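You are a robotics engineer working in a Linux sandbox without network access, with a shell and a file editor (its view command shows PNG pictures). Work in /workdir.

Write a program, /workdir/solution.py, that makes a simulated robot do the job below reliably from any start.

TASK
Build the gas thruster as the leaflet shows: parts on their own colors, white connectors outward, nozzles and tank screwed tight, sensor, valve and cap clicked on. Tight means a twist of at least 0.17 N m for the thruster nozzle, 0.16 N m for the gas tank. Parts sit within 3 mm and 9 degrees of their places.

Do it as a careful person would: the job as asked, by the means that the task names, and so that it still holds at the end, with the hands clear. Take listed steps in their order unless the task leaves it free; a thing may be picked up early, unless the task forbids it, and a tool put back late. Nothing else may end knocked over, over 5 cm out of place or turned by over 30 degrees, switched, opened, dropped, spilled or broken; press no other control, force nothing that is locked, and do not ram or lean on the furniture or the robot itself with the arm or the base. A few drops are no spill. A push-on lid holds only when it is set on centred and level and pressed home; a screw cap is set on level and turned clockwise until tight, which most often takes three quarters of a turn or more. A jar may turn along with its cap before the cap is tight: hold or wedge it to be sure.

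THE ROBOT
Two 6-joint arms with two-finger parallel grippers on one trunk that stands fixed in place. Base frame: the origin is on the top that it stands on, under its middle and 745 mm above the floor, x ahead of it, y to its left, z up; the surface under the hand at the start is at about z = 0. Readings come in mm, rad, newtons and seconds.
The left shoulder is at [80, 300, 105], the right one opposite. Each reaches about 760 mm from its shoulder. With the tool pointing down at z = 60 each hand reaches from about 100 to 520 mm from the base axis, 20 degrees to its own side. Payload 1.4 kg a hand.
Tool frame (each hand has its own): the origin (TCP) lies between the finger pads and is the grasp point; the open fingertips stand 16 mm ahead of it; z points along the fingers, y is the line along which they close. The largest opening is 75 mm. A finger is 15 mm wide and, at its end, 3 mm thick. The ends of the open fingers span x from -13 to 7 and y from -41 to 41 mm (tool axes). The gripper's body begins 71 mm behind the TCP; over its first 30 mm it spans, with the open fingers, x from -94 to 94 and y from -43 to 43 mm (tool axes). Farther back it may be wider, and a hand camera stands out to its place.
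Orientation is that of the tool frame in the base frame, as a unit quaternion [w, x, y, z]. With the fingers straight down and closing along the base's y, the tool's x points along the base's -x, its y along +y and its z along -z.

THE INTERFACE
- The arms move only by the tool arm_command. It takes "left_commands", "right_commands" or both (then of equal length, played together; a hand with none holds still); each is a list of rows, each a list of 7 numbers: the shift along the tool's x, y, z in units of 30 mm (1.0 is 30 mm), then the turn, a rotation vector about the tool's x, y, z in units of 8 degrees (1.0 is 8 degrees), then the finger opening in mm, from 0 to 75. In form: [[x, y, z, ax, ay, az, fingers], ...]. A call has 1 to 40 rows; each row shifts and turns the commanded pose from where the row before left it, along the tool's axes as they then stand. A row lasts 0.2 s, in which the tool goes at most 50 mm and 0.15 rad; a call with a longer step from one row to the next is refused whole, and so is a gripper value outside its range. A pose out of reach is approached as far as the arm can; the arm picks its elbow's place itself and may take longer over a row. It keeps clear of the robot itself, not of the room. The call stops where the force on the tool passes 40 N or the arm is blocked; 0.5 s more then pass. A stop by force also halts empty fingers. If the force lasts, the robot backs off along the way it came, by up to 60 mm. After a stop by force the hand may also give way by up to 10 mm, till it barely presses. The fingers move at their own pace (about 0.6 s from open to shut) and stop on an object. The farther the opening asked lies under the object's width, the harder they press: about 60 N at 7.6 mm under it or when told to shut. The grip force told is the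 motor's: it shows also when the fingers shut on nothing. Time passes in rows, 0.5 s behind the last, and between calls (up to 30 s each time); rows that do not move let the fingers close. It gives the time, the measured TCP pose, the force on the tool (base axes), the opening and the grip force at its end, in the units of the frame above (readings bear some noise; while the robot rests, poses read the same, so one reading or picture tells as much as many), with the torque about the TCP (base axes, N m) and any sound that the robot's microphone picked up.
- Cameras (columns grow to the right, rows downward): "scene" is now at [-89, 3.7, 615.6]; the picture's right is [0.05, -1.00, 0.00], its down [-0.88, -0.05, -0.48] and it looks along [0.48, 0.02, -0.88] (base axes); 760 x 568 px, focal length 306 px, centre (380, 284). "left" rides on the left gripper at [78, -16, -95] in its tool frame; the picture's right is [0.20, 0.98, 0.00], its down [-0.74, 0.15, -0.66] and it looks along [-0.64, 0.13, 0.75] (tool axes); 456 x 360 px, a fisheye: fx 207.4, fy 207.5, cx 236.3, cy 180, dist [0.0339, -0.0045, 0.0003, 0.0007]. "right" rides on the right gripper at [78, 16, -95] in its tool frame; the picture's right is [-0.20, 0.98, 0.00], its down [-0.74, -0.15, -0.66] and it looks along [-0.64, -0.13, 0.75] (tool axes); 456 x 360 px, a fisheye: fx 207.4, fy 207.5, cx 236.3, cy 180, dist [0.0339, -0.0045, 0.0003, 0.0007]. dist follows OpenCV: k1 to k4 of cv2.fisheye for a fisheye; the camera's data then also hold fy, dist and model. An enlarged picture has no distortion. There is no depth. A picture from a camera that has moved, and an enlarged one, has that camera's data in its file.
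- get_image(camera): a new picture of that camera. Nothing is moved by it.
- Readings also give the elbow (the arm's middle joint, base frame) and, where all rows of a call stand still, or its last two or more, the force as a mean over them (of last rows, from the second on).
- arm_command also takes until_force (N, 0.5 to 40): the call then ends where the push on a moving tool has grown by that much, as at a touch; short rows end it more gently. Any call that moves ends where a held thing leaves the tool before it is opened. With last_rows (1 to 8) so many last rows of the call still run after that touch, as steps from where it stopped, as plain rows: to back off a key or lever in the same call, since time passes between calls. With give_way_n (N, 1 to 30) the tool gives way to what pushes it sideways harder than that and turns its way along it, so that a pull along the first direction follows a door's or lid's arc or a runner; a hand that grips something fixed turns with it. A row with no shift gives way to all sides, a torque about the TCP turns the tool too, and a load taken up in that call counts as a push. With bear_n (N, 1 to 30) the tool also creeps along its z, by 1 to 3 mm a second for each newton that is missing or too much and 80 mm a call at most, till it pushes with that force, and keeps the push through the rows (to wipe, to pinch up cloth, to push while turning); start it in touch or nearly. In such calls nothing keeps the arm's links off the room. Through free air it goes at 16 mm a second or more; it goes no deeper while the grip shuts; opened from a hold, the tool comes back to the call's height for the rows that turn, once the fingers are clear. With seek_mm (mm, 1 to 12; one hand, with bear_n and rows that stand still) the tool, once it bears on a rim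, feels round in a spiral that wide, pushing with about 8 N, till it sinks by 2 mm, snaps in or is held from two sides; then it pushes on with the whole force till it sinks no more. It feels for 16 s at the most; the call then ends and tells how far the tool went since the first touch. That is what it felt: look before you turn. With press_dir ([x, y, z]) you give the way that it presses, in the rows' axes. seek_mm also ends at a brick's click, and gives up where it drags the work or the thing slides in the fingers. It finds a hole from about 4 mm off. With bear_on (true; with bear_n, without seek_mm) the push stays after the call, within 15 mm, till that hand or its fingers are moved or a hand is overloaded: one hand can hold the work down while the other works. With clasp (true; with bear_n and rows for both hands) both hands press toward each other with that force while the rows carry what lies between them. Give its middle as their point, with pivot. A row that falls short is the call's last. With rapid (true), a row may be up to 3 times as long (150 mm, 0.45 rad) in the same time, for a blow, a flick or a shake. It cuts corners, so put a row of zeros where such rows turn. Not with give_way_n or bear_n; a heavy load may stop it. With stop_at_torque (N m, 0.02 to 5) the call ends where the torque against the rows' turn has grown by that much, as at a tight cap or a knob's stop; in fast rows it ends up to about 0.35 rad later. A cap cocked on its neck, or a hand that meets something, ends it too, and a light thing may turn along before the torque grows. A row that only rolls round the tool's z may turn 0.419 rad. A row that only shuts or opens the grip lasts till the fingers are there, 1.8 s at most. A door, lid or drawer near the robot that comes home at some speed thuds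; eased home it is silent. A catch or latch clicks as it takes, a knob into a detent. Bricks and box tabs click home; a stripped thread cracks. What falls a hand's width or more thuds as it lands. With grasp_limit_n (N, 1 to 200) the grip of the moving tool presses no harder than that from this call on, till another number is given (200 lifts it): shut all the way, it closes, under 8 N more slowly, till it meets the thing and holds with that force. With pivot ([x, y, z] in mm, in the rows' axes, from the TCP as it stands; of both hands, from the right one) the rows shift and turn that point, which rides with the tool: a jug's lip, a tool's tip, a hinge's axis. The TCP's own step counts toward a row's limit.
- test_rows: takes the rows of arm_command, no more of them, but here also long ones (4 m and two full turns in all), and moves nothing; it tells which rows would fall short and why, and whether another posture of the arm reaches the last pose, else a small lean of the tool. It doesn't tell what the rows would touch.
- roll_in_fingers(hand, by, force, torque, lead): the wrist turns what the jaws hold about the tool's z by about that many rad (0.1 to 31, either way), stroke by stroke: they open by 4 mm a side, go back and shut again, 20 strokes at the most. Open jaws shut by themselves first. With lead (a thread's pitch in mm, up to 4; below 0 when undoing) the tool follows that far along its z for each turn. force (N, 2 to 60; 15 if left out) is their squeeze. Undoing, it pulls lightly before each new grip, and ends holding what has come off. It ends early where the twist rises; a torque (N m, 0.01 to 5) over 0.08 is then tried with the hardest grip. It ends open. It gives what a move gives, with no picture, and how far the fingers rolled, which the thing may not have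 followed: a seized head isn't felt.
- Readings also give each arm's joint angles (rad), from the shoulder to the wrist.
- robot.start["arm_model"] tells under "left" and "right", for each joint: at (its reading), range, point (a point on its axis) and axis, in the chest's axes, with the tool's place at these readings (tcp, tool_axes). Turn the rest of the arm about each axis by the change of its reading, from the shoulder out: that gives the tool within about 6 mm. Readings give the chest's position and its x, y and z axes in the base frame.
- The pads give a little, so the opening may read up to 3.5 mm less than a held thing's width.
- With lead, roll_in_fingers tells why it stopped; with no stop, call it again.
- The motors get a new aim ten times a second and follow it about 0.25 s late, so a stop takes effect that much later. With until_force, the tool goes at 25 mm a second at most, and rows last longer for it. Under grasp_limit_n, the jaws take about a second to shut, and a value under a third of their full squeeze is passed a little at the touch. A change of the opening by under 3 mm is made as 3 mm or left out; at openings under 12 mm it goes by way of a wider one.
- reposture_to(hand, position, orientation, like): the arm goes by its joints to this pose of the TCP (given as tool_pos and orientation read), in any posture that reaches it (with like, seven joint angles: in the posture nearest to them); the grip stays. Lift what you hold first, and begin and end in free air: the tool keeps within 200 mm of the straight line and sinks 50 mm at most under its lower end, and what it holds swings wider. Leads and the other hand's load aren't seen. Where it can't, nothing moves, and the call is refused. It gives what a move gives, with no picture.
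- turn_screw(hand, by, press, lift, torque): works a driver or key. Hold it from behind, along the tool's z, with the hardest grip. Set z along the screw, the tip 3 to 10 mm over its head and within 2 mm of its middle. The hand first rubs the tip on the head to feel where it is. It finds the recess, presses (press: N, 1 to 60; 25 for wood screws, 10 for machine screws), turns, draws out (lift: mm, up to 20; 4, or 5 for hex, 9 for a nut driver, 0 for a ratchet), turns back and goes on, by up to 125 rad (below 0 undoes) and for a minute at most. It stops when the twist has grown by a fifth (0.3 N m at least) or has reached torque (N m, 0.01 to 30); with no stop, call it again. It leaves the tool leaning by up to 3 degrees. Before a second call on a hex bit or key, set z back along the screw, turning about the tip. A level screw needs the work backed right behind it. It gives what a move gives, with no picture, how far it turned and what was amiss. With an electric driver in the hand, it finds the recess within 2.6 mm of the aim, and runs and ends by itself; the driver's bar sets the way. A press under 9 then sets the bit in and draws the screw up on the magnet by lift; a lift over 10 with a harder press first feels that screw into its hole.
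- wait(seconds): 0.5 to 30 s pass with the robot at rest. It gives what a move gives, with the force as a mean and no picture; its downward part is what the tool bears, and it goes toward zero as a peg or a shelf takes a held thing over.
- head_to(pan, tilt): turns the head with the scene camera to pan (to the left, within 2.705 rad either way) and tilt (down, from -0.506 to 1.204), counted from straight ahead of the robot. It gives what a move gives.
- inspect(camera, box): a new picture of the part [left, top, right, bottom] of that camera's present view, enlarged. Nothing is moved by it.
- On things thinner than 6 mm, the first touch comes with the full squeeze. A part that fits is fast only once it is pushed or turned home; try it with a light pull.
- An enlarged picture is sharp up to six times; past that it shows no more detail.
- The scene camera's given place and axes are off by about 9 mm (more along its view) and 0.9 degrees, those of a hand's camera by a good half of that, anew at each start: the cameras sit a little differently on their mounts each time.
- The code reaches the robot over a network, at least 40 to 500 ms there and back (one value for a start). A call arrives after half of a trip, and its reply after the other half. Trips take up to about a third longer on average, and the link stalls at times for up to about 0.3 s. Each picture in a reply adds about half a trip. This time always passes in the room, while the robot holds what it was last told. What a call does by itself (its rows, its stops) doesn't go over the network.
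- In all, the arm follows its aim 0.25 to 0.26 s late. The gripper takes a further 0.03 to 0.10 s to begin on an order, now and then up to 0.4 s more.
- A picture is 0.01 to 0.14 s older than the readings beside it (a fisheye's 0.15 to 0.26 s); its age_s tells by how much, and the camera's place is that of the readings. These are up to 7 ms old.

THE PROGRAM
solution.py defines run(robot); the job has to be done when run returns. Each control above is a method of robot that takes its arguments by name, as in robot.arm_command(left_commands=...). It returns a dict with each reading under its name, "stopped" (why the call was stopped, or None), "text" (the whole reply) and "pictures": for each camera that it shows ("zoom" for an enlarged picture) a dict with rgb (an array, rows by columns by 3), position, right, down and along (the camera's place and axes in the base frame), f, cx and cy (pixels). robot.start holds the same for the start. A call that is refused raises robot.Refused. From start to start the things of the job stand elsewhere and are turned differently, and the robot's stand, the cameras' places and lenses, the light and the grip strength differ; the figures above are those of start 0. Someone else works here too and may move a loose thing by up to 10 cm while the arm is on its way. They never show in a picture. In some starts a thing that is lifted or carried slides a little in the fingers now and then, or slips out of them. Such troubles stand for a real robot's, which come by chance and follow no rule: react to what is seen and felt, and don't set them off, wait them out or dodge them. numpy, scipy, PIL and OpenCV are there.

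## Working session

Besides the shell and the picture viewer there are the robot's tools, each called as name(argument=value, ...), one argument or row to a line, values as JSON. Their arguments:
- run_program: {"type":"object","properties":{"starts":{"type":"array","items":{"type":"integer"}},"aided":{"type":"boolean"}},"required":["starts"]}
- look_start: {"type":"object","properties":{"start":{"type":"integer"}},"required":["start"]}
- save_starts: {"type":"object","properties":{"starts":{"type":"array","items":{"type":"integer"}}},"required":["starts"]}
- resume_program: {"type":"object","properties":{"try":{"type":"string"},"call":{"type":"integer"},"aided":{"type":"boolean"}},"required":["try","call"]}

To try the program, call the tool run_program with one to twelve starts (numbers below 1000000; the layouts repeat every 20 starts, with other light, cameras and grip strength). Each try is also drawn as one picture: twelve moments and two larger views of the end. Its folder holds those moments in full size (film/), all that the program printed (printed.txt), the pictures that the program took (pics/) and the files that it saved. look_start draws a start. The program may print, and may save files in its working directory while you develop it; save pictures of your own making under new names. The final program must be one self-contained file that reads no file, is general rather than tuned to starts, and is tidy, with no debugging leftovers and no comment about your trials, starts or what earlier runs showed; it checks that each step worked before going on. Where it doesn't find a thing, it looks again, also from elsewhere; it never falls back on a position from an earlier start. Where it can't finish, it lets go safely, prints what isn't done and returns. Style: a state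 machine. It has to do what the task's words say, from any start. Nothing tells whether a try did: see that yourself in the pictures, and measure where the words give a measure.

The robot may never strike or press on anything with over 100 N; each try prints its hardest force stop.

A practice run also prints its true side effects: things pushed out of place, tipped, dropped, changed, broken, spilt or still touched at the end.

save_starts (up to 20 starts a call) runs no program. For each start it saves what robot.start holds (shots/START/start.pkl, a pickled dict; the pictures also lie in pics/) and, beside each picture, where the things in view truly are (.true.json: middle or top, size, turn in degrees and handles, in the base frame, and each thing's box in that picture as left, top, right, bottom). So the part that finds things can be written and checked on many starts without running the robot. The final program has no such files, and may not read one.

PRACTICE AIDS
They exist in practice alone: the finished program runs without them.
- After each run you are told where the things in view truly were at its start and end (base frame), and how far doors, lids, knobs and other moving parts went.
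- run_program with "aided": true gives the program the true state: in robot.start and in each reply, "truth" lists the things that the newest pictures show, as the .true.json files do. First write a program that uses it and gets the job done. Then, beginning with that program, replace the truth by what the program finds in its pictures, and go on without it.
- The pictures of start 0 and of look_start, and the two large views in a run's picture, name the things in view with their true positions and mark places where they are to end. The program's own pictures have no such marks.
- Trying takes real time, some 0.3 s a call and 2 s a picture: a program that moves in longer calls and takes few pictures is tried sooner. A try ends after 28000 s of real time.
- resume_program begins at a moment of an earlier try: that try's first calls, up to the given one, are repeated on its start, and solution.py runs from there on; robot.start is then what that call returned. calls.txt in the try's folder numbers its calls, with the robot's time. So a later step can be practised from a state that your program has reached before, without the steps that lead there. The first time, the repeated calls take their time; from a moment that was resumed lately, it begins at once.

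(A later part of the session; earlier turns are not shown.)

```bash
cd /workdir; cat src/60_world.py src/65_sighting.py
```

```text
# ---------------------------------------------------------------- the world

LEAFLET_LEAN = math.radians(27)
LEAFLET_BULKS = [box((0, -212, -60), (175, 212, 300)).at(pose(matrix=rotation((0, LEAFLET_LEAN, 0)))),
                 box((200, -900, 0), (600, 900, 900))]  # the leaflet, and the wall behind it


class Thing:
    """The manifold or a part. A loose one has its x, y and yaw in the belief."""

    def __init__(self, world, kind, frame, deviation=10.0):
        self.world, self.kind = world, kind
        self.put(frame, deviation)

    def put(self, frame, deviation):
        self.seat = None  # its pose on the manifold, once it sits there
        level = frame[:3, 0] if abs(frame[2, 0]) < 0.7 else np.cross(frame[:3, 1], UP)
        place = [frame[0, 3], frame[1, 3], math.atan2(level[1], level[0])]
        self.rest = inverse(self.placed(place, np.eye(4))) @ frame
        self.world.rig.belief.reset(self, place, self.deviation(deviation))

    @property
    def turns(self):
        """Whether it looks different when it is turned on the spot."""
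        return not self.kind.round or (self.seat is None and abs(self.rest[2, 2]) < 0.7)

    def deviation(self, distance):
        return [distance, distance, distance / 40 if self.turns else 1e-6]

    def loosen(self, distance):
        self.world.rig.belief.loosen(self, self.deviation(distance))

    def placed(self, place, rest):
        return upright(place[0], place[1], 0, place[2]) @ rest

    @property
    def holder(self):
        return next((arm for arm in self.world.rig.arms if arm.load is self), None)

    @property
    def frame(self):
        if self.holder:
            return self.holder.tool @ self.holder.grip
        if self.seat is not None:
            return self.world.manifold.frame @ self.seat
        return self.placed(self.world.rig.belief[self], self.rest)

    @property
    def centre(self):
        return carry(self.frame, (0, 0, min(self.kind.height, 30 + self.kind.height / 4) / 2))


class World:
    """What is known of the things on the table."""

    def __init__(self, rig):
        self.rig, self.manifold, self.parts = rig, None, []
        self.fixtures = [column(48, 0, 40, (-90, 0)), column(30, 0, 700, (-90, 0))]
        self.clutter = []
        self.seen = []  # points where parts have stood
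        self.snags = []  # poses of the tool with which something went wrong

    @property
    def things(self):
        return [self.manifold, *self.parts] if self.manifold else list(self.parts)

    def covers(self, points, margin):
        """Which points lie over the stretch of table between the arms and the kit, or within margin."""
        corners = [arm.chain.foot for arm in self.rig.arms] + self.seen + [thing.centre for thing in self.things]
        planes = ConvexHull(np.array(corners)[:, :2]).equations
        return (points[:, :2] @ planes[:, :2].T + planes[:, 2]).max(1) < margin

    def assembly(self):
        """The manifold with all that sits on it."""
        return Group([(MANIFOLD.shape, np.eye(4))]
                     + [(part.kind.shape, part.seat) for part in self.parts if part.seat is not None])

    def blockers(self, picture, thing):
        """What may hide some of a thing in a picture."""
        sight = thing.centre - picture.eye
        reach = 160 if thing is self.manifold else 70
        found = []
        for other in self.things:
            if other is thing or (thing is self.manifold and other.seat is not None):
                continue
            off = other.centre - picture.eye
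            off = off - sight * np.clip(off @ sight / (sight @ sight), 0, 1)
            if np.linalg.norm(off) < reach + (100 if other is self.manifold else 0):
                found.append((other.kind.shape, other.frame))
        arms = [picture.camera] if picture.camera in self.rig.arms else self.rig.arms
        return found + [blocker for arm in arms for blocker in arm.blockers()]

    def obstacles(self, arm, ignoring=()):
        bulks = self.fixtures + self.clutter
        for thing in self.things:
            if thing not in ignoring and not thing.holder:
                frame = thing.frame
                bulks += [bulk.at(frame) for bulk in thing.kind.bulks]
        for other in self.rig.arms:
            if other is not arm:
                balls = arm_balls(other, *other.forward(other.joints[None]), other.opening)[0]
                bulks += [column(r + 20, z - r - 20, z + r + 20, (x, y)) for x, y, z, r in balls if r > 17]
                bulks.append(column(65, 0, 150, other.chain.foot[:2]))
        return bulks

    def observe(self, picture, thing, found):
        """Take a sighting into the belief; gives the thing's pose as that picture has it."""
        seen = inverse(picture.frame) @ found.frame
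        lever = np.eye(6)
        lever[:3, 3:] = -np.cross(np.eye(3), found.frame[:3, 3] - picture.eye)
        noise = np.linalg.inv(found.information + np.diag(spread(1e-4, 1)))
        noise += lever @ np.diag(spread(0.5, 0.12) ** 2) @ lever.T
        if thing is not self.manifold:
            sight = np.concatenate([found.frame[:3, 3] - picture.eye, np.zeros(3)])
            noise += np.outer(sight, sight) * 0.012 ** 2 + np.diag(spread(0.2, 2.5) ** 2)

        def residual(errors, place):
            return difference(picture.locate(errors) @ seen, thing.placed(place, thing.rest))

        if not self.rig.belief.update([picture.camera, thing], residual, noise):
            thing.loosen(40)
            if not self.rig.belief.update([picture.camera, thing], residual, noise, gate=45):
                return None
        picture.frame = picture.locate(picture.camera.errors)
        return picture.frame @ seen


def arm_balls(arm, tools, points, opening, load=None):
    """For each posture, balls (x, y, z, radius) that fill the arm, its hand and a load's balls."""
    local = hand_balls(opening, arm.mount)
    local = local if load is None else np.vstack([load, local])
    centres = local[:, :3] @ tools[:, :3, :3].transpose(0, 2, 1) + tools[:, None, :3, 3]
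    links = [(1, part, 40) for part in (0.3, 0.5, 0.75)] + [(2, part, 46) for part in (0, 0.25, 0.5, 0.75)]
    links += [(3, 0, 42), (3, 1, 42)]
    along = [points[:, joint] * (1 - part) + points[:, joint + 1] * part for joint, part, _ in links]
    centres = np.concatenate([np.stack(along, 1), centres], 1)
    radii = np.concatenate([[radius for *_, radius in links], local[:, 3]])
    return np.concatenate([centres, np.broadcast_to(radii[:, None], (*centres.shape[:2], 1))], 2)


def gaps(arm, joints, opening, obstacles, load=None, horizon=30.0):
    """For each posture, the gaps to the table, to the arm itself and to each obstacle."""
    tools, points = arm.forward(joints)
    balls = arm_balls(arm, tools, points, opening, load)
    centres, radii = balls[..., :3], balls[0, :, 3]
    result = np.full((len(joints), 2 + len(obstacles)), horizon)
    result[:, 0] = (centres[..., 2] - np.where(radii > 2, radii, 0)).min(1)
    shoulder = np.broadcast_to(arm.chain.foot + [[0, 0, 35], [0, 0, 105]], (len(joints), 2, 3))
    own = np.concatenate([shoulder, centres[:, :7]], 1)
    large = np.flatnonzero(radii > 5)[9:]
    apart = np.linalg.norm(centres[:, large, None] - own[:, None], axis=-1) - radii[large, None]
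    body = centres[:, -6] - arm.chain.foot
    palm = (tools @ PALM.T)[:, :3].transpose(0, 2, 1) - TRUNK
    palm[..., 2] = np.maximum(palm[..., 2], 0)
    result[:, 1] = np.min([(apart - OWN_RADII).min((1, 2)), np.linalg.norm(palm, axis=-1).min(1) - 126,
                           corner_distance(np.hypot(body[:, 0], body[:, 1]) - 148, body[:, 2] - 270)], 0)
    middles = (centres.min(0) + centres.max(0)) / 2
    reaches = np.linalg.norm(centres - middles, axis=-1).max(0) + radii + horizon
    for index, bulk in enumerate(obstacles):
        near = bulk.distance(middles) < reaches
        if near.any():
            result[:, 2 + index] = (bulk.distance(centres[:, near]) - radii[near]).min(1)
    return np.minimum(result, horizon)


OWN_RADII = np.array([62, 63, 45, 42, 42, 46, 40, 35, 25])
PALM = np.array([[-38, 0, -54, 1], [17, 0, -76, 1]])  # points of the tool that the robot keeps off its trunk
TRUNK = np.array([-45, 0, 107])


# ---------------------------------------------------------------- sighting known things

def sight(world, picture, thing, radius, tilt=1.0):
    """Fit a thing within radius of where it is believed to be; None if it isn't there."""
    shape = world.assembly() if thing is world.manifold else thing.kind.shape
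    blockers, frame, best = world.blockers(picture, thing), thing.frame, None
    for turn in (0, 0.06, -0.06, 0.15, -0.15, 0.28, -0.28) if thing.turns else (0,):
        start, _ = search(picture, shape, nudged(frame, np.array([0, 0, 0, 0, 0, turn])), radius, blockers, 3.0)
        deviation = spread((radius, radius, 1 + 3 * tilt), (tilt, tilt, 5 if thing.turns else 0.01))
        found = fit([picture], shape, start, deviation, blockers, (14, 10, 7, 5, 3, 3))
        best = found if best is None or found.count > best.count else best
        if best.support > 0.72:
            break
    return best if best.support > 0.5 and best.count >= 25 else None


def check(world, arm, thing, radius=8.0, tilt=0.5):
    """Look at a thing with a hand's camera; gives its pose as seen from there."""
    size = 105 if thing is world.manifold else 0.75 * max(thing.kind.height, thing.kind.width)
    picture = arm.look(thing.centre, size + radius)
    found = sight(world, picture, thing, radius, tilt)
    frame = found and world.observe(picture, thing, found)
    if frame is None:
        raise Lost(thing)
    return frame


def check_load(arm):
    """Measure how the load sits in the fingers."""
    part, tool = arm.load, arm.tool
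    picture = arm.look(part.centre, 0.7 * max(part.kind.height, part.kind.width) + 5)
    picture.frame = arm.true_mount(arm.errors)
    blockers = [(shape, inverse(tool) @ frame) for shape, frame in arm.blockers()]
    centre = pose((0, 0, part.kind.height / 2))
    shape, prior, down = Group([(part.kind.shape, inverse(centre))]), arm.grip @ centre, -tool[2, :3]
    deviation = spread((1.5, 0.7, 2), (1, 4, 1.5))
    fits = [fit([picture], shape, nudged(prior, np.array([*(slide * down), 0, pitch, 0])), deviation, blockers,
                (10, 7, 5, 3, 3), prior) for slide in (0, 1.5, 3, 5, 8) for pitch in (0, -0.07, 0.07)]
    found = max(fits, key=lambda one: one.support - 0.02 * np.linalg.norm(difference(one.frame, prior) / deviation))
    if found.support < 0.45:
        raise Trouble(f"the {part.kind.name} does not sit in the fingers as it should")
    arm.grip = found.frame @ inverse(centre)


def check_seat(world, arm, part, seat):
    """Measure how a part sits on its seat; gives the twist that it is off by."""
    world.manifold.loosen(4)
    manifold = check(world, arm, world.manifold, 12)
    picture = arm.look(part.centre, 0.75 * max(part.kind.height, part.kind.width) + 6)
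    home, blockers = manifold @ seat.home, world.blockers(picture, part)
    deviation = spread((0.6, 0.6, 4), (2, 2, 5 if part.turns else 0.01))
    fits = [fit([picture], part.kind.shape, shifted(home, height * UP), deviation, blockers, (14, 10, 7, 5, 3, 3))
            for height in {0, 2, 4, 6, 9, round(part.seat[2, 3] - seat.home[2, 3]), seat.guide}]
    found = max(fits, key=lambda one: one.support * min(one.count, 60))
    if found.support < 0.45:
        raise Lost(part, "is not on its seat")
    part.seat = inverse(manifold) @ found.frame
    return difference(part.seat, seat.home)
```

```bash
cd /workdir; cat src/80_planning.py
```

```text
# ---------------------------------------------------------------- planning

TOOL_DOWN = pose(matrix=np.diag([-1.0, 1.0, -1.0]))
SPINS = 24  # ways round a round part that are tried
TILT_STEP = 9
TRANSIT = np.array([0.0, -0.1, 1.6, 1.05, math.pi / 2, 0.0])
PARKED = np.array([0.0, -0.4, 1.9, 1.2, math.pi / 2, 0.0])
STROKE_COST = 5.0  # the most that a pose within a screwing stroke may cost
LEG_COST = 5.0  # of setting a part down and taking it anew


@dataclass(frozen=True)
class Grasp:
    """The tool at a part. Angles are in degrees; with a tilt above 0 the camera sinks."""
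    kind: Kind
    level: float
    depth: float
    tilt: int
    spin: int
    slant: int = 0  # by so much the closing fingers turn a coil

    @property
    def across(self):
        """Whether the fingers close on a coil's connector."""
        return not self.kind.round and self.spin % 180 != 0

    @property
    def width(self):
        return 33 if self.across else self.kind.width

    @property
    def opening(self):
        return self.width + 12 + abs(self.slant) // 4

    @property
    def point(self):
        return np.array([4.5 * self.across, 0, self.level])

    def frame(self):
        return (upright(*self.point, math.radians(self.spin + self.slant)) @ TOOL_DOWN
                @ pose(matrix=rotation((0, -math.radians(self.tilt), 0))) @ pose((0, 0, -self.depth)))

    def family(self, lean=0):
        """Grasps of one family hold a part alike."""
        return self.level, self.depth, (self.tilt + lean) % 360, 0 if self.kind.round else self.spin


@functools.cache
def grasps_for(kind, purpose):
    """The grasps with which to "take", "set" down or "fit" a kind of part."""
    spins = range(0, 360, 360 // SPINS if kind.round else 90)
    if purpose == "fit":
        choices = kind.levels[:1], [PADS], range(-36, 46, TILT_STEP), spins
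    else:
        slants = (0, -20, 20) if purpose == "take" and not kind.round else (0,)
        choices = kind.levels, [PADS, TIPS], range(-180, 180, TILT_STEP), spins, slants
    return [Grasp(kind, *choice) for choice in itertools.product(*choices)]


@dataclass
class Hold:
    """An arm's way to hold a part at a place."""
    arm: Arm
    grasp: Grasp
    place: np.ndarray
    way: np.ndarray  # the shift that takes the fingers clear
    cost: float
    seat: Seat = None
    stroke: float = 0.0  # how far the part can be turned clockwise from there

    @property
    def tool(self):
        return self.place @ self.grasp.frame

    @property
    def opening(self):
        return self.grasp.opening - (4 if self.seat else 0)


def find_holds(world, kind, place, purpose, part=None, seat=None):
    """The best hold of each arm and family at a place, which may be that of a part or a seat."""
    grasps = grasps_for(kind, purpose)
    tools = place @ np.array([grasp.frame for grasp in grasps])
    openings = np.array([grasp.opening - (4 if seat else 0) for grasp in grasps])
    usable = (np.abs(tools[:, 2, 1]) < 0.12) & (tools[:, 2, 2] < -0.5)
    top = carry(place, (0, 0, kind.height / 2))[2] + max(kind.height, kind.width) / 2
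    ways = 8 * UP - tools[:, :3, 2] * np.minimum(top - tools[:, 2, 3:] + 26, 70)
    if seat:
        ways[:] = max(seat.entry, kind.height - kind.levels[0] + 22) * UP
    tilts, holds = np.degrees(np.arccos(np.clip(-tools[:, 2, 2], -1, 1))), {}
    for arm in world.rig.arms:
        if np.linalg.norm(place[:3, 3] - arm.chain.foot) > 790:
            continue
        costs, obstacles = np.full(len(grasps), np.inf), world.obstacles(arm, [part])
        for opening in set(openings[usable]):
            group = usable & (openings == opening)
            costs[group] = rate_ways(arm, tools[group], ways[group], opening, obstacles)
        for index in np.flatnonzero(np.isfinite(costs)):
            grasp, stroke = grasps[index], 0
            cost = costs[index] + (tilts[index] / (12 if seat else 30)) ** 1.5 + 2 * grasp.across
            cost += 0.5 * (grasp.level != kind.levels[0]) + 2 * (grasp.depth != PADS) + 3 * (grasp.slant != 0)
            cost += 6 * sum(np.all(np.abs(difference(tools[index], snag)) < spread(12, 12)) for snag in world.snags)
            if seat and seat.pitch:
                ahead = costs[index - index % SPINS + (index - np.arange(1, 11)) % SPINS]
                stroke = int(np.argmin(np.append(ahead < STROKE_COST, False)))
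                cost += 12 / stroke + np.mean(ahead[:stroke]) / 2 if stroke > 1 else np.inf
            key = (arm, grasp.family())
            if cost < (holds[key].cost if key in holds else np.inf):
                holds[key] = Hold(arm, grasp, place, ways[index], cost, seat, stroke * math.tau / SPINS)
    return holds


def rate_ways(arm, tools, ways, opening, obstacles):
    """What it costs to move the tool from each pose along its way; infinite where it cannot."""
    costs, live = np.zeros(len(tools)), np.arange(len(tools))
    for part in (0, 1, 0.5):
        poses = tools[live].copy()
        poses[:, :3, 3] += part * ways[live]
        joints, room = arm.solve(poses)
        live, joints, room = live[room > 0.07], joints[room > 0.07], room[room > 0.07]
        if len(live) == 0:
            break
        gap = gaps(arm, joints, opening, obstacles)
        cost = 0.08 / room + 0.3 * np.maximum(1.1 - joints[:, 2], 0) / (joints[:, 2] - 0.2) * 4
        cost += 3 * np.exp(-np.maximum(gap[:, 1:], 0) / 5).sum(1) + 0.05 * joints[:, 5] ** 2
        costs[live] = np.maximum(costs[live], cost)
        live = live[gap.min(1) > 1.5]
    result = np.full(len(tools), np.inf)
    result[live] = costs[live]
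    return result


def free_spots(world):
    """Clear spots on the table that suit the one arm, the other and both."""
    feet = np.array([arm.chain.foot for arm in world.rig.arms])
    points = np.array([(x, y, 10.0) for x in range(100, 640, 30) for y in range(-630, 640, 30)])
    points = points[world.covers(points, 0)]
    bulks = world.fixtures + world.clutter + [bulk.at(thing.frame) for thing in world.things
                                              for bulk in thing.kind.bulks]
    room = np.min([bulk.distance(points) for bulk in bulks], 0)
    points, room = points[room > 50], room[room > 50]
    awkward = np.abs(np.linalg.norm(points[:, None] - feet, axis=-1) - 400) ** 2 / 300
    spots = []
    for scores in (np.minimum(room, 130) - part for part in (awkward.max(1), *awkward.T) for _ in range(2)):
        for spot in spots:
            scores[np.linalg.norm(points - spot, axis=1) < 90] = -np.inf
        if np.isfinite(scores).any():
            spots.append(points[np.argmax(scores)])
    return spots


@dataclass
class Leg:
    """A part's next journey: how it is taken, and how it is then fitted or set down."""
    part: Thing
    take: Hold
    leave: Hold
    cost: float = 0.0
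    tries: int = 0  # at entering the seat
    spin: int = None  # the side from which the part counts as held

    def adopt(self, hold):
        """A round part is alike from all sides, so let it count as held from the side that a hold has."""
        if self.part.kind.round:
            turn = (self.take.grasp.spin if self.spin is None else self.spin) - hold.grasp.spin
            hold.arm.grip, self.spin = hold.arm.grip @ upright(0, 0, 0, math.radians(turn)), hold.grasp.spin


def plan_leg(world, seats):
    """The first leg of the cheapest way to bring a part to one of these seats."""
    takes, onward = {}, {}
    for seat in seats:
        ends = onward.setdefault(seat.kind, {})
        for key, hold in find_holds(world, seat.kind, world.manifold.frame @ seat.home, "fit", seat=seat).items():
            ends[key] = min(ends.get(key, (np.inf,)), (hold.cost, hold), key=lambda end: end[0])
    for part in world.parts:
        if part.kind in onward and part.seat is None:
            takes[part] = find_holds(world, part.kind, part.frame, "take", part)

    def cheapest():
        legs = [Leg(part, hold, onward[part.kind][key][1], hold.cost + onward[part.kind][key][0])
                for part, holds in takes.items() for key, hold in holds.items() if key in onward[part.kind]]
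        return min(legs, key=lambda leg: leg.cost, default=Leg(None, None, None, np.inf))

    for lying in (False, True):
        for kind, ends in onward.items():
            least = min((cost for cost, _ in ends.values()), default=np.inf)
            if cheapest().cost > least + LEG_COST + (30 if lying else 4):
                extend_by_stops(find_stops(world, kind, lying), ends)
    if cheapest().part is None:
        raise Trouble(f"no way is found to bring a {seats[0].kind.name} to its place")
    return cheapest()


def plan_regrip(world, part, seat):
    """How to take hold again of a part that is on its seat."""
    holds = find_holds(world, part.kind, part.frame, "fit", part, seat)
    if not holds:
        raise Trouble(f"the {part.kind.name} cannot be gripped on its seat")
    hold = min(holds.values(), key=lambda one: one.cost)
    return Leg(part, hold, hold)


def plan_stop(world, leg):
    """Where to set down the part of a leg that cannot be gone on with."""
    key = leg.take.arm, leg.take.grasp.family()
    holds = [stop[key] for stop in find_stops(world, leg.part.kind, False) if key in stop]
    return min(holds, key=lambda hold: hold.cost, default=leg.take)


def find_stops(world, kind, lying):
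    """For places where a part may be set down, maybe also on its side, the holds that it has there."""
    rests = [np.eye(4)] + lying * resting_poses(kind)[2:4]
    return [find_holds(world, kind, upright(spot[0], spot[1], 0, yaw) @ rest, "set")
            for spot in free_spots(world) for rest in rests
            for yaw in np.arange(1 if kind.round and rest[2, 2] > 0.7 else 6) * math.tau / 6]


def extend_by_stops(stops, onward):
    """Add the holds that lead on by way of setting the part down."""
    for _ in range(3):
        for holds in stops:
            rest = LEG_COST + min((hold.cost + onward[key][0] for key, hold in holds.items() if key in onward),
                                  default=np.inf)
            for hold, lean in itertools.product(holds.values(), (0, -TILT_STEP, TILT_STEP)):
                key, cost = (hold.arm, hold.grasp.family(lean)), hold.cost + rest + 3 * (lean != 0)
                if cost < onward.get(key, (np.inf,))[0]:
                    onward[key] = cost, hold


def rows_between(arm, first, last):
    """Postures from one to the other, close enough for a row each, easing in and out."""
    probes = first + np.linspace(0, 1, 9)[:, None] * (last - first)
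    tools = arm.chain.forward(probes)[0]
    twists = np.array([difference(after, before) for before, after in zip(tools, tools[1:])])
    rows = 8 * max(np.linalg.norm(twists[:, :3], axis=1).max() / 38,
                   np.linalg.norm(twists[:, 3:], axis=1).max() / 0.135, 0.01)
    speeds = np.array([0.5, *np.ones(max(0, math.ceil(rows) - 1)), 0.5])
    return first + (np.cumsum(speeds) / speeds.sum())[:, None] * (last - first)


def escapes(arm, joints):
    """Postures that lie higher and nearer to the arm's foot than this one."""
    tool = arm.forward(joints)[0]
    outward = unit((tool[:3, 3] - arm.chain.foot) * (1, 1, 0))
    poses = [nudged(tool, np.concatenate([rise * UP - back * outward, lean * np.cross(outward, UP)]))
             for rise, back, lean in ((30, 0, 0), (65, 0, 0), (105, 0, 0), (40, 30, 0.1), (75, 40, 0.25),
                                      (120, 20, 0.4), (110, 110, 0.1), (70, 150, -0.15), (60, -40, 0))]
    postures, room = arm.solve(poses)
    raised = [[joints[0], shoulder, *TRANSIT[2:5], joints[5]] for shoulder in (-0.1, -0.45)]
    return [joints, *postures[room > 0.05], *np.array(raised)]


def plan_path(world, arm, goal):
    """Postures, one a row, that take the arm and its load to the goal clear of everything."""
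    obstacles, load = world.obstacles(arm), None
    if arm.load:
        load = part_balls(arm.load.kind)
        load[:, :3] = carry(arm.grip, load[:, :3])
    opening = max(arm.opening, arm.reading("finger_gap"))
    start = arm.joints
    ends = arm.forward(np.array([start, goal]))[0][:, :3, 3]
    end_gaps = gaps(arm, np.array([start, goal]), opening, obstacles, load)

    def is_free(first, last, margin):
        postures = rows_between(arm, first, last)
        postures = np.vstack([postures, (postures + np.vstack([first, postures[:-1]])) / 2])
        away = np.linalg.norm(arm.forward(postures)[0][:, None, :3, 3] - ends, axis=-1)
        needed = np.minimum((end_gaps - 1.5 + away[..., None] / 8).min(1), margin)
        needed[:, 1] = np.minimum(needed[:, 1], 4)
        return (gaps(arm, postures, opening, obstacles, load) >= needed).all()

    for margin in (18, 9):
        if is_free(start, goal, margin):
            return rows_between(arm, start, goal)
        outs = [way for way in escapes(arm, start) if is_free(start, way, margin)]
        ins = [way for way in escapes(arm, goal) if is_free(way, goal, margin)]
        routes = [[start, out, back, goal] for out in outs for back in ins]
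        for route in sorted(routes, key=lambda stops: np.abs(np.diff(stops, axis=0)[:, :5]).sum()):
            if is_free(route[1], route[2], margin):
                return np.vstack([rows_between(arm, first, last) for first, last in zip(route, route[1:])
                                  if first is not last])
    raise Trouble(f"the {arm.name} arm finds no clear way")


def viewpoints(world, arm, count):
    """Postures, as unlike each other as may be, from which the hand's camera sees the manifold."""
    centre = world.manifold.centre
    toward = centre - arm.chain.foot
    poses = []
    for turn, reach, tilt, lean, roll in itertools.product(
            (-0.6, -0.3, 0, 0.3, 0.6), (190, 260, 330, 400, 470), (0, 0.35, 0.7), (-0.3, 0, 0.3),
            (-1.5, -0.7, 0, 0.7, 1.5)):
        bearing = math.atan2(toward[1], toward[0]) + turn
        frame = upright(*(arm.chain.foot + reach * heading(bearing))[:2], 135, bearing) @ TOOL_DOWN
        poses.append(frame @ pose(matrix=rotation((0, -tilt, 0)) @ rotation((lean, 0, 0)) @ rotation((0, 0, roll))))
    poses = np.array(poses)
    cameras = poses @ arm.mount
    local = np.einsum("nij,ni->nj", cameras[:, :3, :3], centre - cameras[:, :3, 3])
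    distance, pixels = np.linalg.norm(local, axis=1), arm.lens.project(local)
    rim = 207 * 75 / distance
    seen = (np.abs(pixels[:, 0] - 236) + rim < 170) & (pixels[:, 1] - rim > 20) & (pixels[:, 1] + rim < 205)
    seen &= world.covers(poses[:, :3, 3], 40)
    joints, room = arm.solve(poses[seen])
    joints, distance = joints[room > 0.1], distance[seen][room > 0.1]
    clear = gaps(arm, joints, arm.opening, world.obstacles(arm), horizon=40)
    clear = (clear[:, 2:].min(1) > 30) & (clear[:, 1] > 10)
    joints, distance = joints[clear], distance[clear]
    joints = joints[distance < max(330, np.sort(distance)[:25].max())]
    chosen = [joints[np.argmin(distance[distance < max(330, np.sort(distance)[:25].max())])]]
    while len(chosen) < count:
        apart = np.linalg.norm((joints[:, None] - chosen) * (2, 1, 1, 1, 2, 0.7), axis=-1).min(1)
        chosen.append(joints[np.argmax(apart)])
    return [chosen[0], *sorted(chosen[1:], key=lambda posture: posture[5])]
```

```bash
cd /workdir; cat src/85_handling.py src/87_fitting.py src/90_job.py
```

```text
# ---------------------------------------------------------------- handling

LIGHT, FIRM = 5.0, 12.0  # mm by which the aim lies under the tool when it bears on something


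def go(world, arm, posture):
    """Take the arm to a posture by a clear way."""
    arm.move(plan_path(world, arm, posture), rest=2)
    if np.abs(arm.joints - posture).max() > 0.06:
        arm.take_aim()
        raise Trouble(f"the {arm.name} arm fell short")


def travel(world, arm, tool):
    joints, room = arm.solve([tool])
    if room[0] < 0:
        raise Trouble(f"the {arm.name} arm cannot reach that far")
    go(world, arm, joints[0])


def park(world, arm, swing=None):
    """Fold the arm up over its foot, turned outward by swing or about as it stands."""
    posture = PARKED.copy()
    outward = np.sign(arm.chain.foot[1]) * arm.chain.axes[0, 2]
    posture[0] = outward * (np.clip(outward * arm.joints[0], 0, 1.5) if swing is None else swing)
    if np.abs(arm.joints - posture).max() > 0.06:
        go(world, arm, posture)


def calibrate(world, arm):
    """Learn an arm's errors from looks at the manifold; gives how many of them saw it."""
    seen = 0
    for posture in viewpoints(world, arm, 8):
        try:
            go(world, arm, posture)
            check(world, arm, world.manifold, *((40, 4) if seen < 1 else (20, 2)))
            seen += 1
        except Trouble:
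            continue
    return seen


def close_on(arm, part, grasp):
    """Shut the fingers on a part; they square it and centre it between them."""
    arm.set_fingers(0)
    if not grasp.width - 5 < arm.reading("finger_gap") < grasp.width + 2:
        raise Lost(part, "did not come between the fingers")
    grip = inverse(arm.tool) @ part.frame @ pose(grasp.point)
    closing = grip[:3, :3] @ heading(math.radians(grasp.spin + 90))
    grip = nudged(grip, np.array([0, -grip[1, 3], 0, *np.cross(closing, (0, 1, 0))]))
    arm.load, arm.grip = part, grip @ pose(-grasp.point)


def take(world, part, hold):
    """Go to a part and grip it."""
    arm = hold.arm
    arm.opening = hold.opening
    travel(world, arm, shifted(hold.tool, hold.way))
    check(world, arm, world.manifold if hold.seat else part, 12)
    tool = part.frame @ hold.grasp.frame
    if arm.distance(shifted(tool, hold.way)) > 3:
        arm.slide(shifted(tool, hold.way))
    arm.slide(shifted(tool, 0.3 * hold.way))
    arm.slide(tool, 4.0)
    arm.settle(tool)
    if arm.distance(tool) > 4:
        raise Lost(part, "or something by it is in the way of the fingers")
    close_on(arm, part, hold.grasp)


def lift(arm, way):
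    tool = arm.tool
    arm.slide(shifted(tool, 8 * UP), 4.0)
    arm.slide(shifted(tool, way), 10.0, rest=2)


def let_go(arm, opening):
    """Stop bearing on the load and open the fingers."""
    arm.ease_to(arm.joints)
    arm.load = None
    arm.set_fingers(opening)


def foot_offset(arm, target):
    """Where the load's foot is, from where it would be with the tool at the target."""
    return ((arm.tool - target) @ arm.grip)[:3, 3]


def sink(arm, target, bottom, push=LIGHT, play=np.inf, patience=2):
    """Lower the load toward a target till it is down to bottom or rests; gives its height over the target.

    It goes down only while it is within play of the target's axis."""
    stalls, before = 0, np.inf
    for _ in range(45):
        foot, lead = foot_offset(arm, target), arm.lead
        stalls = stalls + 1 if lead[2] < 1 - push and foot[2] > before - 0.4 else 0
        if foot[2] <= bottom or stalls > patience:
            break
        twist = CORRECTION * difference(shifted(target, foot[2] * UP), arm.tool)
        twist = np.clip(lead + twist, -spread(5, 2), spread(5, 2)) - lead
        ready = math.hypot(foot[0], foot[1]) < play or lead[2] < 1.7 - push
        twist[2], before = max(-0.3 * push * ready, -push - lead[2]), foot[2]
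        arm.nudge(twist)
    return foot[2]


def set_down(world, hold):
    """Stand or lay the load on the table at a hold's place."""
    arm, part = hold.arm, hold.arm.load
    lowest = carry(hold.tool @ arm.grip, part_balls(part.kind)[:, :3])[:, 2].min() - 2
    tool = shifted(hold.tool, -lowest * UP)
    travel(world, arm, shifted(tool, hold.way))
    arm.slide(shifted(tool, 10 * UP))
    arm.slide(shifted(tool, 3 * UP), 3.0)
    sink(arm, tool, -6, patience=0)
    shift = (arm.tool @ arm.grip - hold.place)[:3, 3] * (1, 1, 0)
    let_go(arm, hold.opening)
    part.put(shifted(hold.place, shift), 3.0)
    arm.slide(shifted(arm.tool, hold.way), rest=2)
    check(world, arm, part, 10)


# ---------------------------------------------------------------- fitting

CLICK_FORCES = (11, 17, 23, 28, 32)  # N
RUNNING_TORQUE, TIGHT_TORQUE, TIGHTENING_TORQUE = 0.15, 0.27, 0.4  # N m, with the joints' friction
THREAD_TURNS = 4


def seated_tool(arm, manifold, seat):
    return manifold @ seat.home @ inverse(arm.grip)


def line_up(world, arm, seat):
    """Hold the load over its seat and look at both; gives the tool's pose with the load at home."""
    for _ in range(3):
        check_load(arm)
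        target = seated_tool(arm, check(world, arm, world.manifold, 12), seat)
        if arm.distance(shifted(target, seat.entry * UP)) < 5:
            break
        arm.slide(shifted(target, seat.entry * UP), rest=2)
    return target


def stir(arm, radius):
    """Lead the load once round in a circle, so that it may drop into place."""
    turns = np.linspace(0, math.tau + 1.2, 16)
    arm.nudge(*[np.array([*(min(turn / 0.8, 1) * radius * heading(turn)), 0, 0, 0]) for turn in turns], np.zeros(6))


def enter(world, arm, seat):
    """Lower the load onto its stem or stud, or into its bore, as far as it goes freely."""
    target, inside = line_up(world, arm, seat), seat.guide - 2.5
    arm.slide(shifted(target, (seat.guide + 4) * UP), 3.0)
    height = sink(arm, target, inside, play=0.55)
    if inside < height < seat.guide + 2.5:
        # It rests on the rim, so its height is known, and with that its distance from the camera.
        ray = (arm.tool @ arm.grip - arm.view)[:3, 3]
        target = shifted(target, ray * (height + 0.4 - seat.guide) / ray[2])
        height = sink(arm, target, inside, patience=3)
    for radius in (2.5, 3.5, 4.5):
        if height > inside:
            stir(arm, radius)
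            height = sink(arm, target, inside, patience=0)
    if height > inside:
        raise Trouble(f"the {seat.kind.name} does not find its seat")
    target = shifted(target, foot_offset(arm, target) * (1, 1, 0))
    for _ in range(2):
        height = sink(arm, target, seat.loose - 3, FIRM, patience=0)
        if height < seat.loose + 1.5:
            return
        stir(arm, 3.0)
    raise Trouble(f"the {seat.kind.name} jams {height:.0f} mm over its seat")


def comes_off(arm):
    """Try the load with a light pull; if it follows, it stays lifted."""
    arm.ease_to(arm.joints)
    tool, joints = arm.tool, arm.joints
    arm.slide(shifted(tool, 6 * UP), 2.0, rest=1)
    if arm.tool[2, 3] > tool[2, 3] + 3:
        return True
    arm.ease_to(joints)
    return False


def click(arm):
    """Press the load home, harder by degrees, until it is heard to snap."""
    joints, foot = arm.joints, arm.load.frame[:3, 3]
    for force in CLICK_FORCES:
        reply = arm.ease_to(joints + arm.yielding(foot, force), rest=2)
        snapped = "snap" in str(reply.get("heard"))
        if snapped or reply["stopped"]:
            break
    arm.ease_to(joints)
    if not snapped:
        raise Trouble(f"the {arm.load.kind.name} does not click")


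def round_axis(tool, axis, angles):
    """The tool's poses when it is turned clockwise round an upright axis."""
    return [pose(axis) @ upright(0, 0, 0, -angle) @ pose(-axis) @ tool for angle in angles]


def tighten(arm, axis):
    """Bear down, so that the manifold stays, and twist; tells whether the load holds against it."""
    held = 0
    for _ in range(8):
        arm.ease_to(arm.joints + arm.yielding(axis, 9, TIGHTENING_TORQUE), rest=3)
        held += arm.reading("wrist_torque")[2] > TIGHT_TORQUE
        if held == 2:
            break
    arm.ease_to(arm.joints)
    return held == 2


def screw(arm, hold):
    """Turn the load down its thread, stroke by stroke, until it is tight."""
    part, seat = arm.load, hold.seat
    arm.ease_to(arm.joints)
    start, axis, turns, engaged = arm.tool, part.frame[:3, 3], 0.0, False
    while turns < THREAD_TURNS + 2.5:
        before = arm.tool
        step = 0.12 if turns < THREAD_TURNS - 0.8 else 0.07
        angles = np.linspace(0, hold.stroke, math.ceil(hold.stroke / step) + 1)
        tools = round_axis(shifted(before, (-1.5 if engaged else -7) * UP), axis, angles)
        stopped = arm.follow(arm.trace(tools), stop_at_torque=RUNNING_TORQUE)["stopped"]
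        swept = wrap(-yaw_of(arm.tool @ inverse(before)) - 1) + 1
        turns += swept / math.tau
        if not engaged and turns > 0.35:
            if comes_off(arm):
                raise Trouble(f"the thread of the {part.kind.name} does not take")
            engaged = True
        let_go(arm, hold.opening)
        back = shifted(start, -seat.pitch * min(turns, THREAD_TURNS) * UP)
        arm.move(arm.trace(round_axis(back, axis, np.linspace(swept, 0, math.ceil(abs(swept) / 0.13) + 2)[1:])))
        arm.settle(back, 1.0, 3)
        close_on(arm, part, hold.grasp)
        if stopped and tighten(arm, axis):
            return
    raise Trouble(f"the {part.kind.name} does not come tight")


# ---------------------------------------------------------------- the job

PATIENCE = 14  # troubles in a row after which the job is given up


class Job:
    """The state machine. Each state is a method that does one thing and returns the next state."""

    def __init__(self, robot):
        self.world = World(Rig(robot))
        self.steps = leaflet_steps()  # the seats that are still to be done
        self.begun = None  # a part that is on its seat but not yet home, with that seat
        self.leg, self.calibrated = None, set()
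        self.trouble, self.troubles = None, 0

    def run(self):
        state = self.look_round
        while state:
            try:
                state = state()
            except Trouble as trouble:
                print(f"Trouble: {trouble}.")
                self.trouble, self.troubles = trouble, self.troubles + 1
                state = self.recover if self.troubles < PATIENCE else self.give_up

    @property
    def arm(self):
        return self.leg.take.arm

    def look_round(self):
        self.leg = None
        for arm in self.world.rig.arms:
            park(self.world, arm)
        survey(self.world, [seat.kind for step in self.steps for seat in step])
        return self.choose if self.steps else self.finish

    def choose(self):
        self.leg = plan_regrip(self.world, *self.begun) if self.begun else plan_leg(self.world, self.steps[0])
        return self.fetch if self.arm in self.calibrated else self.learn_arm

    def learn_arm(self):
        if calibrate(self.world, self.arm) < 5:
            raise Lost(self.world.manifold, f"is not seen well by the {self.arm.name} hand")
        self.calibrated.add(self.arm)
        return self.look_round

    def fetch(self):
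        leg, arm = self.leg, self.arm
        take(self.world, leg.part, leg.take)
        if self.begun:
            return self.lift_off if comes_off(arm) else self.fasten
        lift(arm, leg.take.way)
        check_load(arm)
        return self.carry if leg.leave.seat else self.set_aside

    def set_aside(self):
        self.leg.adopt(self.leg.leave)
        set_down(self.world, self.leg.leave)
        return self.look_round

    def carry(self):
        seat = self.leg.leave.seat
        self.leg.adopt(self.leg.leave)
        travel(self.world, self.arm, shifted(seated_tool(self.arm, self.world.manifold.frame, seat), seat.entry * UP))
        return self.insert

    def insert(self):
        seat, part = self.leg.leave.seat, self.leg.part
        self.leg.tries += 1
        enter(self.world, self.arm, seat)
        part.seat, self.begun = shifted(seat.home, seat.loose * UP), (part, seat)
        return self.fasten

    def fasten(self):
        part, seat = self.begun
        if seat.pitch:
            screw(self.arm, self.leg.leave)
        elif seat.loose:
            click(self.arm)
        part.seat = seat.home
        let_go(self.arm, self.leg.leave.opening)
        self.arm.slide(shifted(self.arm.tool, self.leg.leave.way), rest=2)
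        return self.verify

    def verify(self):
        part, seat = self.begun
        off = check_seat(self.world, self.arm, part, seat)
        if np.linalg.norm(off[:3]) > 2.2 or np.linalg.norm(off[3:]) > math.radians(7):
            raise Trouble(f"the {part.kind.name} is not home")
        self.steps[0].remove(seat)
        self.steps = [step for step in self.steps if step]
        self.begun, self.troubles = None, 0
        return self.look_round

    def lift_off(self):
        """Take the load up from its seat, to try anew."""
        seat, part = self.leg.leave.seat, self.leg.part
        part.seat, self.begun = None, None
        height = foot_offset(self.arm, seated_tool(self.arm, self.world.manifold.frame, seat))[2]
        self.arm.slide(shifted(self.arm.tool, max(seat.entry - height, 0) * UP), 4.0, rest=2)
        self.world.manifold.loosen(4)
        return self.insert if self.leg.tries < 3 else self.put_back

    def put_back(self):
        """Set the load down on the table, to take it anew."""
        self.world.snags.append(self.leg.leave.tool)
        hold = plan_stop(self.world, self.leg)
        self.leg.adopt(hold)
        set_down(self.world, hold)
        return self.look_round

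    def recover(self):
        """After a trouble: see what the hand holds, and get it clear."""
        leg, lost = self.leg, getattr(self.trouble, "thing", None)
        if leg is None:
            return self.look_round
        arm = self.arm
        if lost is leg.part:
            arm.load = None
            if not self.begun:
                self.world.parts.remove(lost)
        if arm.load and self.begun and not comes_off(arm):
            let_go(arm, leg.leave.opening)
        if arm.load:
            over_seat = leg.leave.seat and leg.tries and lost is None
            return self.lift_off if over_seat else self.put_back
        self.leg = None
        self.world.snags.append(leg.take.tool)
        arm.ease_to(arm.joints)
        arm.set_fingers(max(leg.take.opening, arm.reading("finger_gap") + 6))
        arm.slide(shifted(arm.tool, -60 * arm.tool[:3, 2]))
        return self.look_round

    def finish(self):
        print("The thruster is built.")

    def give_up(self):
        print("Not done:", ", ".join(seat.kind.name for step in self.steps for seat in step))


def run(robot):
    Job(robot).run()
```

```bash
cd /workdir; cat dev/aid.py dev/trace.py dev/lib.py dev/mk.sh dev/p0.py dev/mont.py; ls shots/0 shots/0/pics; cat shots/0/pics/*scene*.true.json | head -c 5000
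```

```text
# ======== dev only
np.set_printoptions(precision=2,suppress=True,linewidth=170)
TRUE={'thruster manifold':MANIFOLD,'blue valve coil':BLUE_COIL,'green valve coil':GREEN_COIL,'bronze filter':FILTER,'heater collar':COLLAR,'thruster nozzle':NOZZLE,'gas tank':TANK,'pressure sensor':SENSOR,'relief valve':VALVE,'fill port cap':CAP}
def true_frame(t):
    a=np.radians(t['yaw']); c=np.array(t['centre'],float)
    if 'coil' in t['name']: c=c-4.5*heading(a)
    return upright(c[0],c[1],t['foot_top_z'][0],a)
def fill_world(world,truth):
    for t in truth:
        if t['name'] in TRUE:
            th=Thing(world,TRUE[t['name']],true_frame(t),1.0)
            if th.kind is MANIFOLD: world.manifold=th
            else: world.parts.append(th); world.seen.append(th.centre)
        if t['name']=='leaflet' and t['size'][0]>400 and abs(t['centre'][1])<500 and t['centre'][0]>300:
            a=np.radians(t['yaw']+90); F=upright(*(np.array(t['centre'])-96.5*heading(a))[:2],0,a)
            world.fixtures+=[b.at(F) for b in LEAFLET_BULKS]

# ======== dev tracing
import pickle, time as _time
_LOG=open('log.txt','w'); _N=[0]; _RIG=[None]
def say(*a):
    r=_RIG[0]; print('[%d %.0fs]'%(_N[0],r.readings['time_s'] if r else 0),*a,file=_LOG,flush=True)
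_call=Rig.call
def _traced(self,name,**k):
    _RIG[0]=self; _N[0]+=1
    r=_call(self,name,**k)
    if 'truth' in r: self.truth=r['truth']
    extra={a:b for a,b in r.items() if not a.startswith(('left','right','chest','head','stopped in')) and 'of its own' not in a and a not in('pictures','truth','text','time_s','stopped')}
    if r.get('stopped') or extra or any(x in k for x in('bear_n','stop_at_torque','until_force')):
        say('   *',name,{a:b for a,b in k.items() if not a.endswith('commands')},r.get('stopped'),extra)
    self.last=r
    return r
Rig.call=_traced
def _overlay(pic,shape,frame,blockers,tag):
    im=np.clip(pic.rgb,0,255).astype(np.uint8).copy()
    P,N,C,u,st=pic.trace(shape,frame,blockers)
    if len(u):
        off,s=find_edges(pic,u,unit(st),C,3)
        for a,o,k in zip(u,off,s): cv2.circle(im,tuple(np.int32(a)),1,(255,0,255) if abs(o)<1.2 and k>.015 else (0,255,255),-1)
    cv2.putText(im,tag,(3,14),0,.5,(255,255,0),1)
    cv2.imwrite('o_%04d.jpg'%_N[0],im[...,::-1])
_fit=fit
def fit(pics,shape,frame,dev,blockers=(),*a,**k):
    f=_fit(pics,shape,frame,dev,blockers,*a,**k)
    if getattr(fit,'n',-1)!=_N[0] or f.support>fit.last.support:
        if pics[0].camera.name!='scene': _overlay(pics[0],shape,f.frame,blockers,'%d s%.2f n%d'%(_N[0],f.support,f.count))
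        fit.last=f; fit.n=_N[0]
    return f
def tw(t): return np.r_[t[:3],np.degrees(t[3:])]
_check=check
def check(world,arm,thing,*a,**k):
    b=thing.frame
    try: f=_check(world,arm,thing,*a,**k)
    except Trouble as e: say('check FAILED',thing.kind.name,e); raise
    say('check',arm.name,thing.kind.name,'s%.2f n%d'%(fit.last.support,fit.last.count),'moved',tw(difference(thing.frame,b))[[0,1,5]],'local',tw(difference(f,thing.frame))); return f
_check_load=check_load
def check_load(world,arm,*a,**k):
    g=arm.grip
    try: r=_check_load(world,arm,*a,**k)
    except Trouble as e: say('load FAILED',e); raise
    say('load',arm.load.kind.name,'s%.2f n%d'%(fit.last.support,fit.last.count),'gap',arm.reading('finger_gap'),'at',arm.grip[:3,3],'change',tw(difference(arm.grip,g))); return r
import glob,sys,json,pickle,os
for _f in sorted(glob.glob('/workdir/src/*.py')): exec(compile(open(_f).read(),_f,'exec'))
np.set_printoptions(precision=2,suppress=True,linewidth=170)
def load(f):
    p=json.load(open(f.replace('.png','.json')))
    p['rgb']=cv2.imread(f)[...,::-1].copy()
    return p
def overlay(pic,items,S=2,blockers=()):
    im=cv2.resize(np.clip(pic.rgb,0,255).astype(np.uint8),None,fx=S,fy=S,interpolation=cv2.INTER_CUBIC)
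    for shape,frame in items:
        P,N,C,u,st=pic.trace(shape,frame,blockers)
        if len(u)==0: continue
        off,s=find_edges(pic,u,unit(st),C,3)
        for a,o,k in zip(u,off,s):
            cv2.circle(im,tuple(np.int32(a*S)),1,(255,0,255) if abs(o)<1.2 and k>.015 else (0,255,255),-1)
    return im
def sheet(ims,cols,size=None,out='/workdir/pics/a.png',labels=None):
    size=size or max(ims[0].shape[:2]); rows=(len(ims)+cols-1)//cols
    h=max(int(im.shape[0]*size/max(im.shape[:2])) for im in ims)
    W=np.zeros((rows*h,cols*size,3),np.uint8)
    for k,im in enumerate(ims):
        s=size/max(im.shape[:2]); im=cv2.resize(im,(int(im.shape[1]*s),int(im.shape[0]*s)),interpolation=cv2.INTER_AREA)
        if labels: cv2.putText(im,str(labels[k]),(3,14),0,.5,(255,255,0),1)
        W[(k//cols)*h:,(k%cols)*size:][:im.shape[0],:im.shape[1]]=im
    cv2.imwrite(out,W[...,::-1])
#!/bin/bash
cd /workdir; cat src/*.py "$@" > solution.py && (cd /tmp && python3 -c "import sys; sys.path.insert(0,'/workdir'); import solution" ) && wc -l solution.py
exec(open('/workdir/dev/lib.py').read()); exec(open('/workdir/dev/aid.py').read())
import time
def offline(s):
    class R: start=pickle.load(open(f'shots/{s}/start.pkl','rb'))
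    rig=Rig(R); w=World(rig); T=json.load(open(f'shots/{s}/pics/000_scene.true.json'))['things']
    fill_world(w,T); return w
def set_offline(a,q):
    T=a.chain.forward(q)[0]; x,y,z,ww=Rotation.from_matrix(T[:3,:3]).as_quat()
    a.rig.readings={**a.rig.readings,a.name+'_tool_pos':T[:3,3],a.name+'_orientation':[ww,x,y,z],a.name+'_joint angles':np.insert(q,2,0)}
def park_offline(w):
    for a in w.rig.arms: set_offline(a,PARKED)
def hs(h): return f'{h.arm.name[0]}{h.grasp.tilt}'+('x' if h.grasp.across else '')+('s' if h.grasp.slant else '')+('t' if h.grasp.depth!=PADS else '')+(f'/{np.degrees(h.stroke):.0f}' if h.stroke else '')
def simulate(w,steps):
    out=[]
    for step in steps:
        n=0
        while step:
            for k in {x.kind for x in step}:
                if not any(p.kind is k and p.seat is None for p in w.parts): step[:]=[x for x in step if x.kind is not k]; out.append('absent '+k.name)
            if not step: break
            try: leg=plan_leg(w,step)
            except Trouble as e: out.append('NONE:'+step[0].kind.name); step.pop(0); continue
            out.append(f'{leg.part.kind.name[:2]}:{hs(leg.take)}'+('' if leg.leave.seat else '>'+('LIE' if leg.leave.place[2,2]<.7 else 'SET'))+(f'/{np.degrees(leg.leave.stroke):.0f}' if leg.leave.stroke else '')+f'({leg.cost:.0f})')
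            if leg.leave.seat: leg.part.seat=leg.leave.seat.home; step.remove(leg.leave.seat); n=0
            else:
                leg.part.put(leg.leave.place,1); n+=1
                if n>4: out.append('LOOP'); step.pop(0); n=0
    return out
if __name__=='__main__':
  for s in map(int,sys.argv[1:]):
    w=offline(s); park_offline(w); t=time.time()
    out=simulate(w,leaflet_steps()); print(s,'%.0fs'%(time.time()-t),*out,flush=True)
import sys,glob
from PIL import Image, ImageDraw
def mont(fs,out,cols=4,size=456):
    rows=(len(fs)+cols-1)//cols
    W=Image.new('RGB',(size*cols,size*rows))
    for k,f in enumerate(fs):
        im=Image.open(f).convert('RGB'); s=size/max(im.size); im=im.resize((int(im.width*s),int(im.height*s)),Image.LANCZOS)
        ImageDraw.Draw(im).text((3,3),'/'.join(f.split('/')[-1:]),fill=(255,0,255))
        W.paste(im,((k%cols)*size,(k//cols)*size))
    W.save(out)
if __name__=='__main__':
    mont(sys.argv[3:],'/workdir/pics/a.png',int(sys.argv[1]),int(sys.argv[2]))
shots/0:
pics
start.pkl

shots/0/pics:
000_left.json
000_left.png
000_left.true.json
000_right.json
000_right.png
000_right.true.json
000_scene.json
000_scene.png
000_scene.true.json
{"time_s": 0.0, "things": [{"name": "thruster manifold", "centre": [353.0, 74.0, 24.0], "size": [160.0, 130.0, 47.0], "yaw": -91.0, "tilt": 0, "foot_top_z": [0.0, 47.0], "box": [325, 217, 397, 270]}, {"name": "blue valve coil", "centre": [364.0, 248.0, 12.0], "size": [33.0, 24.0, 24.0], "yaw": 1.0, "tilt": 0, "foot_top_z": [0.0, 24.0], "box": [284, 230, 298, 245]}, {"name": "blue valve coil", "centre": [210.0, 10.0, 12.0], "size": [33.0, 24.0, 24.0], "yaw": 163.0, "tilt": 0, "foot_top_z": [0.0, 24.0], "box": [380, 288, 394, 307]}, {"name": "green valve coil", "centre": [465.0, 48.0, 12.0], "size": [33.0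, 24.0, 24.0], "yaw": 161.0, "tilt": 0, "foot_top_z": [0.0, 24.0], "box": [371, 199, 383, 215]}, {"name": "green valve coil", "centre": [270.0, -259.0, 12.0], "size": [33.0, 24.0, 24.0], "yaw": 58.0, "tilt": 0, "foot_top_z": [0.0, 24.0], "box": [499, 272, 519, 289]}, {"name": "bronze filter", "centre": [425.0, 430.0, 18.0], "size": [12.0, 12.0, 36.0], "yaw": -13.0, "tilt": 0, "foot_top_z": [0.0, 36.0], "box": [218, 206, 229, 219]}, {"name": "heater collar", "centre": [441.0, -151.0, 14.0], "size": [56.0, 56.0, 28.0], "yaw": -121.0, "tilt": 0, "foot_top_z": [0.0, 28.0], "box": [443, 205, 468, 230]}, {"name": "thruster nozzle", "centre": [317.0, 300.0, 17.0], "size": [24.0, 24.0, 34.0], "yaw": -169.0, "tilt": 0, "foot_top_z": [0.0, 34.0], "box": [257, 242, 272, 258]}, {"name": "thruster nozzle", "centre": [245.0, 369.0, 17.0], "size": [24.0, 24.0, 34.0], "yaw": 15.0, "tilt": 0, "foot_top_z": [0.0, 34.0], "box": [218, 267, 236, 284]}, {"name": "thruster nozzle", "centre": [160.0, -58.0, 17.0], "size": [24.0, 24.0, 34.0], "yaw": -139.0, "tilt": 0, "foot_top_z": [0.0, 34.0], "box": [412, 311, 425, 328]}, {"name": "thruster nozzle", "centre": [424.0, -313.0, 17.0], "size": [24.0, 24.0, 34.0], "yaw": -108.0, "tilt": 0, "foot_top_z": [0.0, 34.0], "box": [514, 216, 530, 233]}, {"name": "gas tank", "centre": [155.0, -185.0, 49.0], "size": [56.0, 56.0, 98.0], "yaw": 10.0, "tilt": 0, "foot_top_z": [0.0, 98.0], "box": [467, 301, 503, 338]}, {"name": "pressure sensor", "centre": [482.0, 146.0, 17.0], "size": [18.0, 18.0, 33.0], "yaw": 150.0, "tilt": 0, "foot_top_z": [0.0, 33.0], "box": [335, 193, 343, 207]}, {"name": "relief valve", "centre": [380.0, 190.0, 14.0], "size": [18.0, 18.0, 28.0], "yaw": -137.0, "tilt": 0, "foot_top_z": [0.0, 28.0], "box": [311, 226, 321, 238]}, {"name": "fill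 port cap", "centre": [304.0, -82.0, 10.0], "size": [18.0, 18.0, 19.0], "yaw": -146.0, "tilt": 0, "foot_top_z": [0.0, 19.0], "box": [424, 258, 433, 269]}, {"name": "leaflet", "centre": [620.0, 101.0, 133.0], "size": [420.0, 193.0, 265.0], "yaw": -89.0, "tilt": 0, "foot_top_z": [0.0, 265.0], "box": [259, 52, 452, 195]}]}
```

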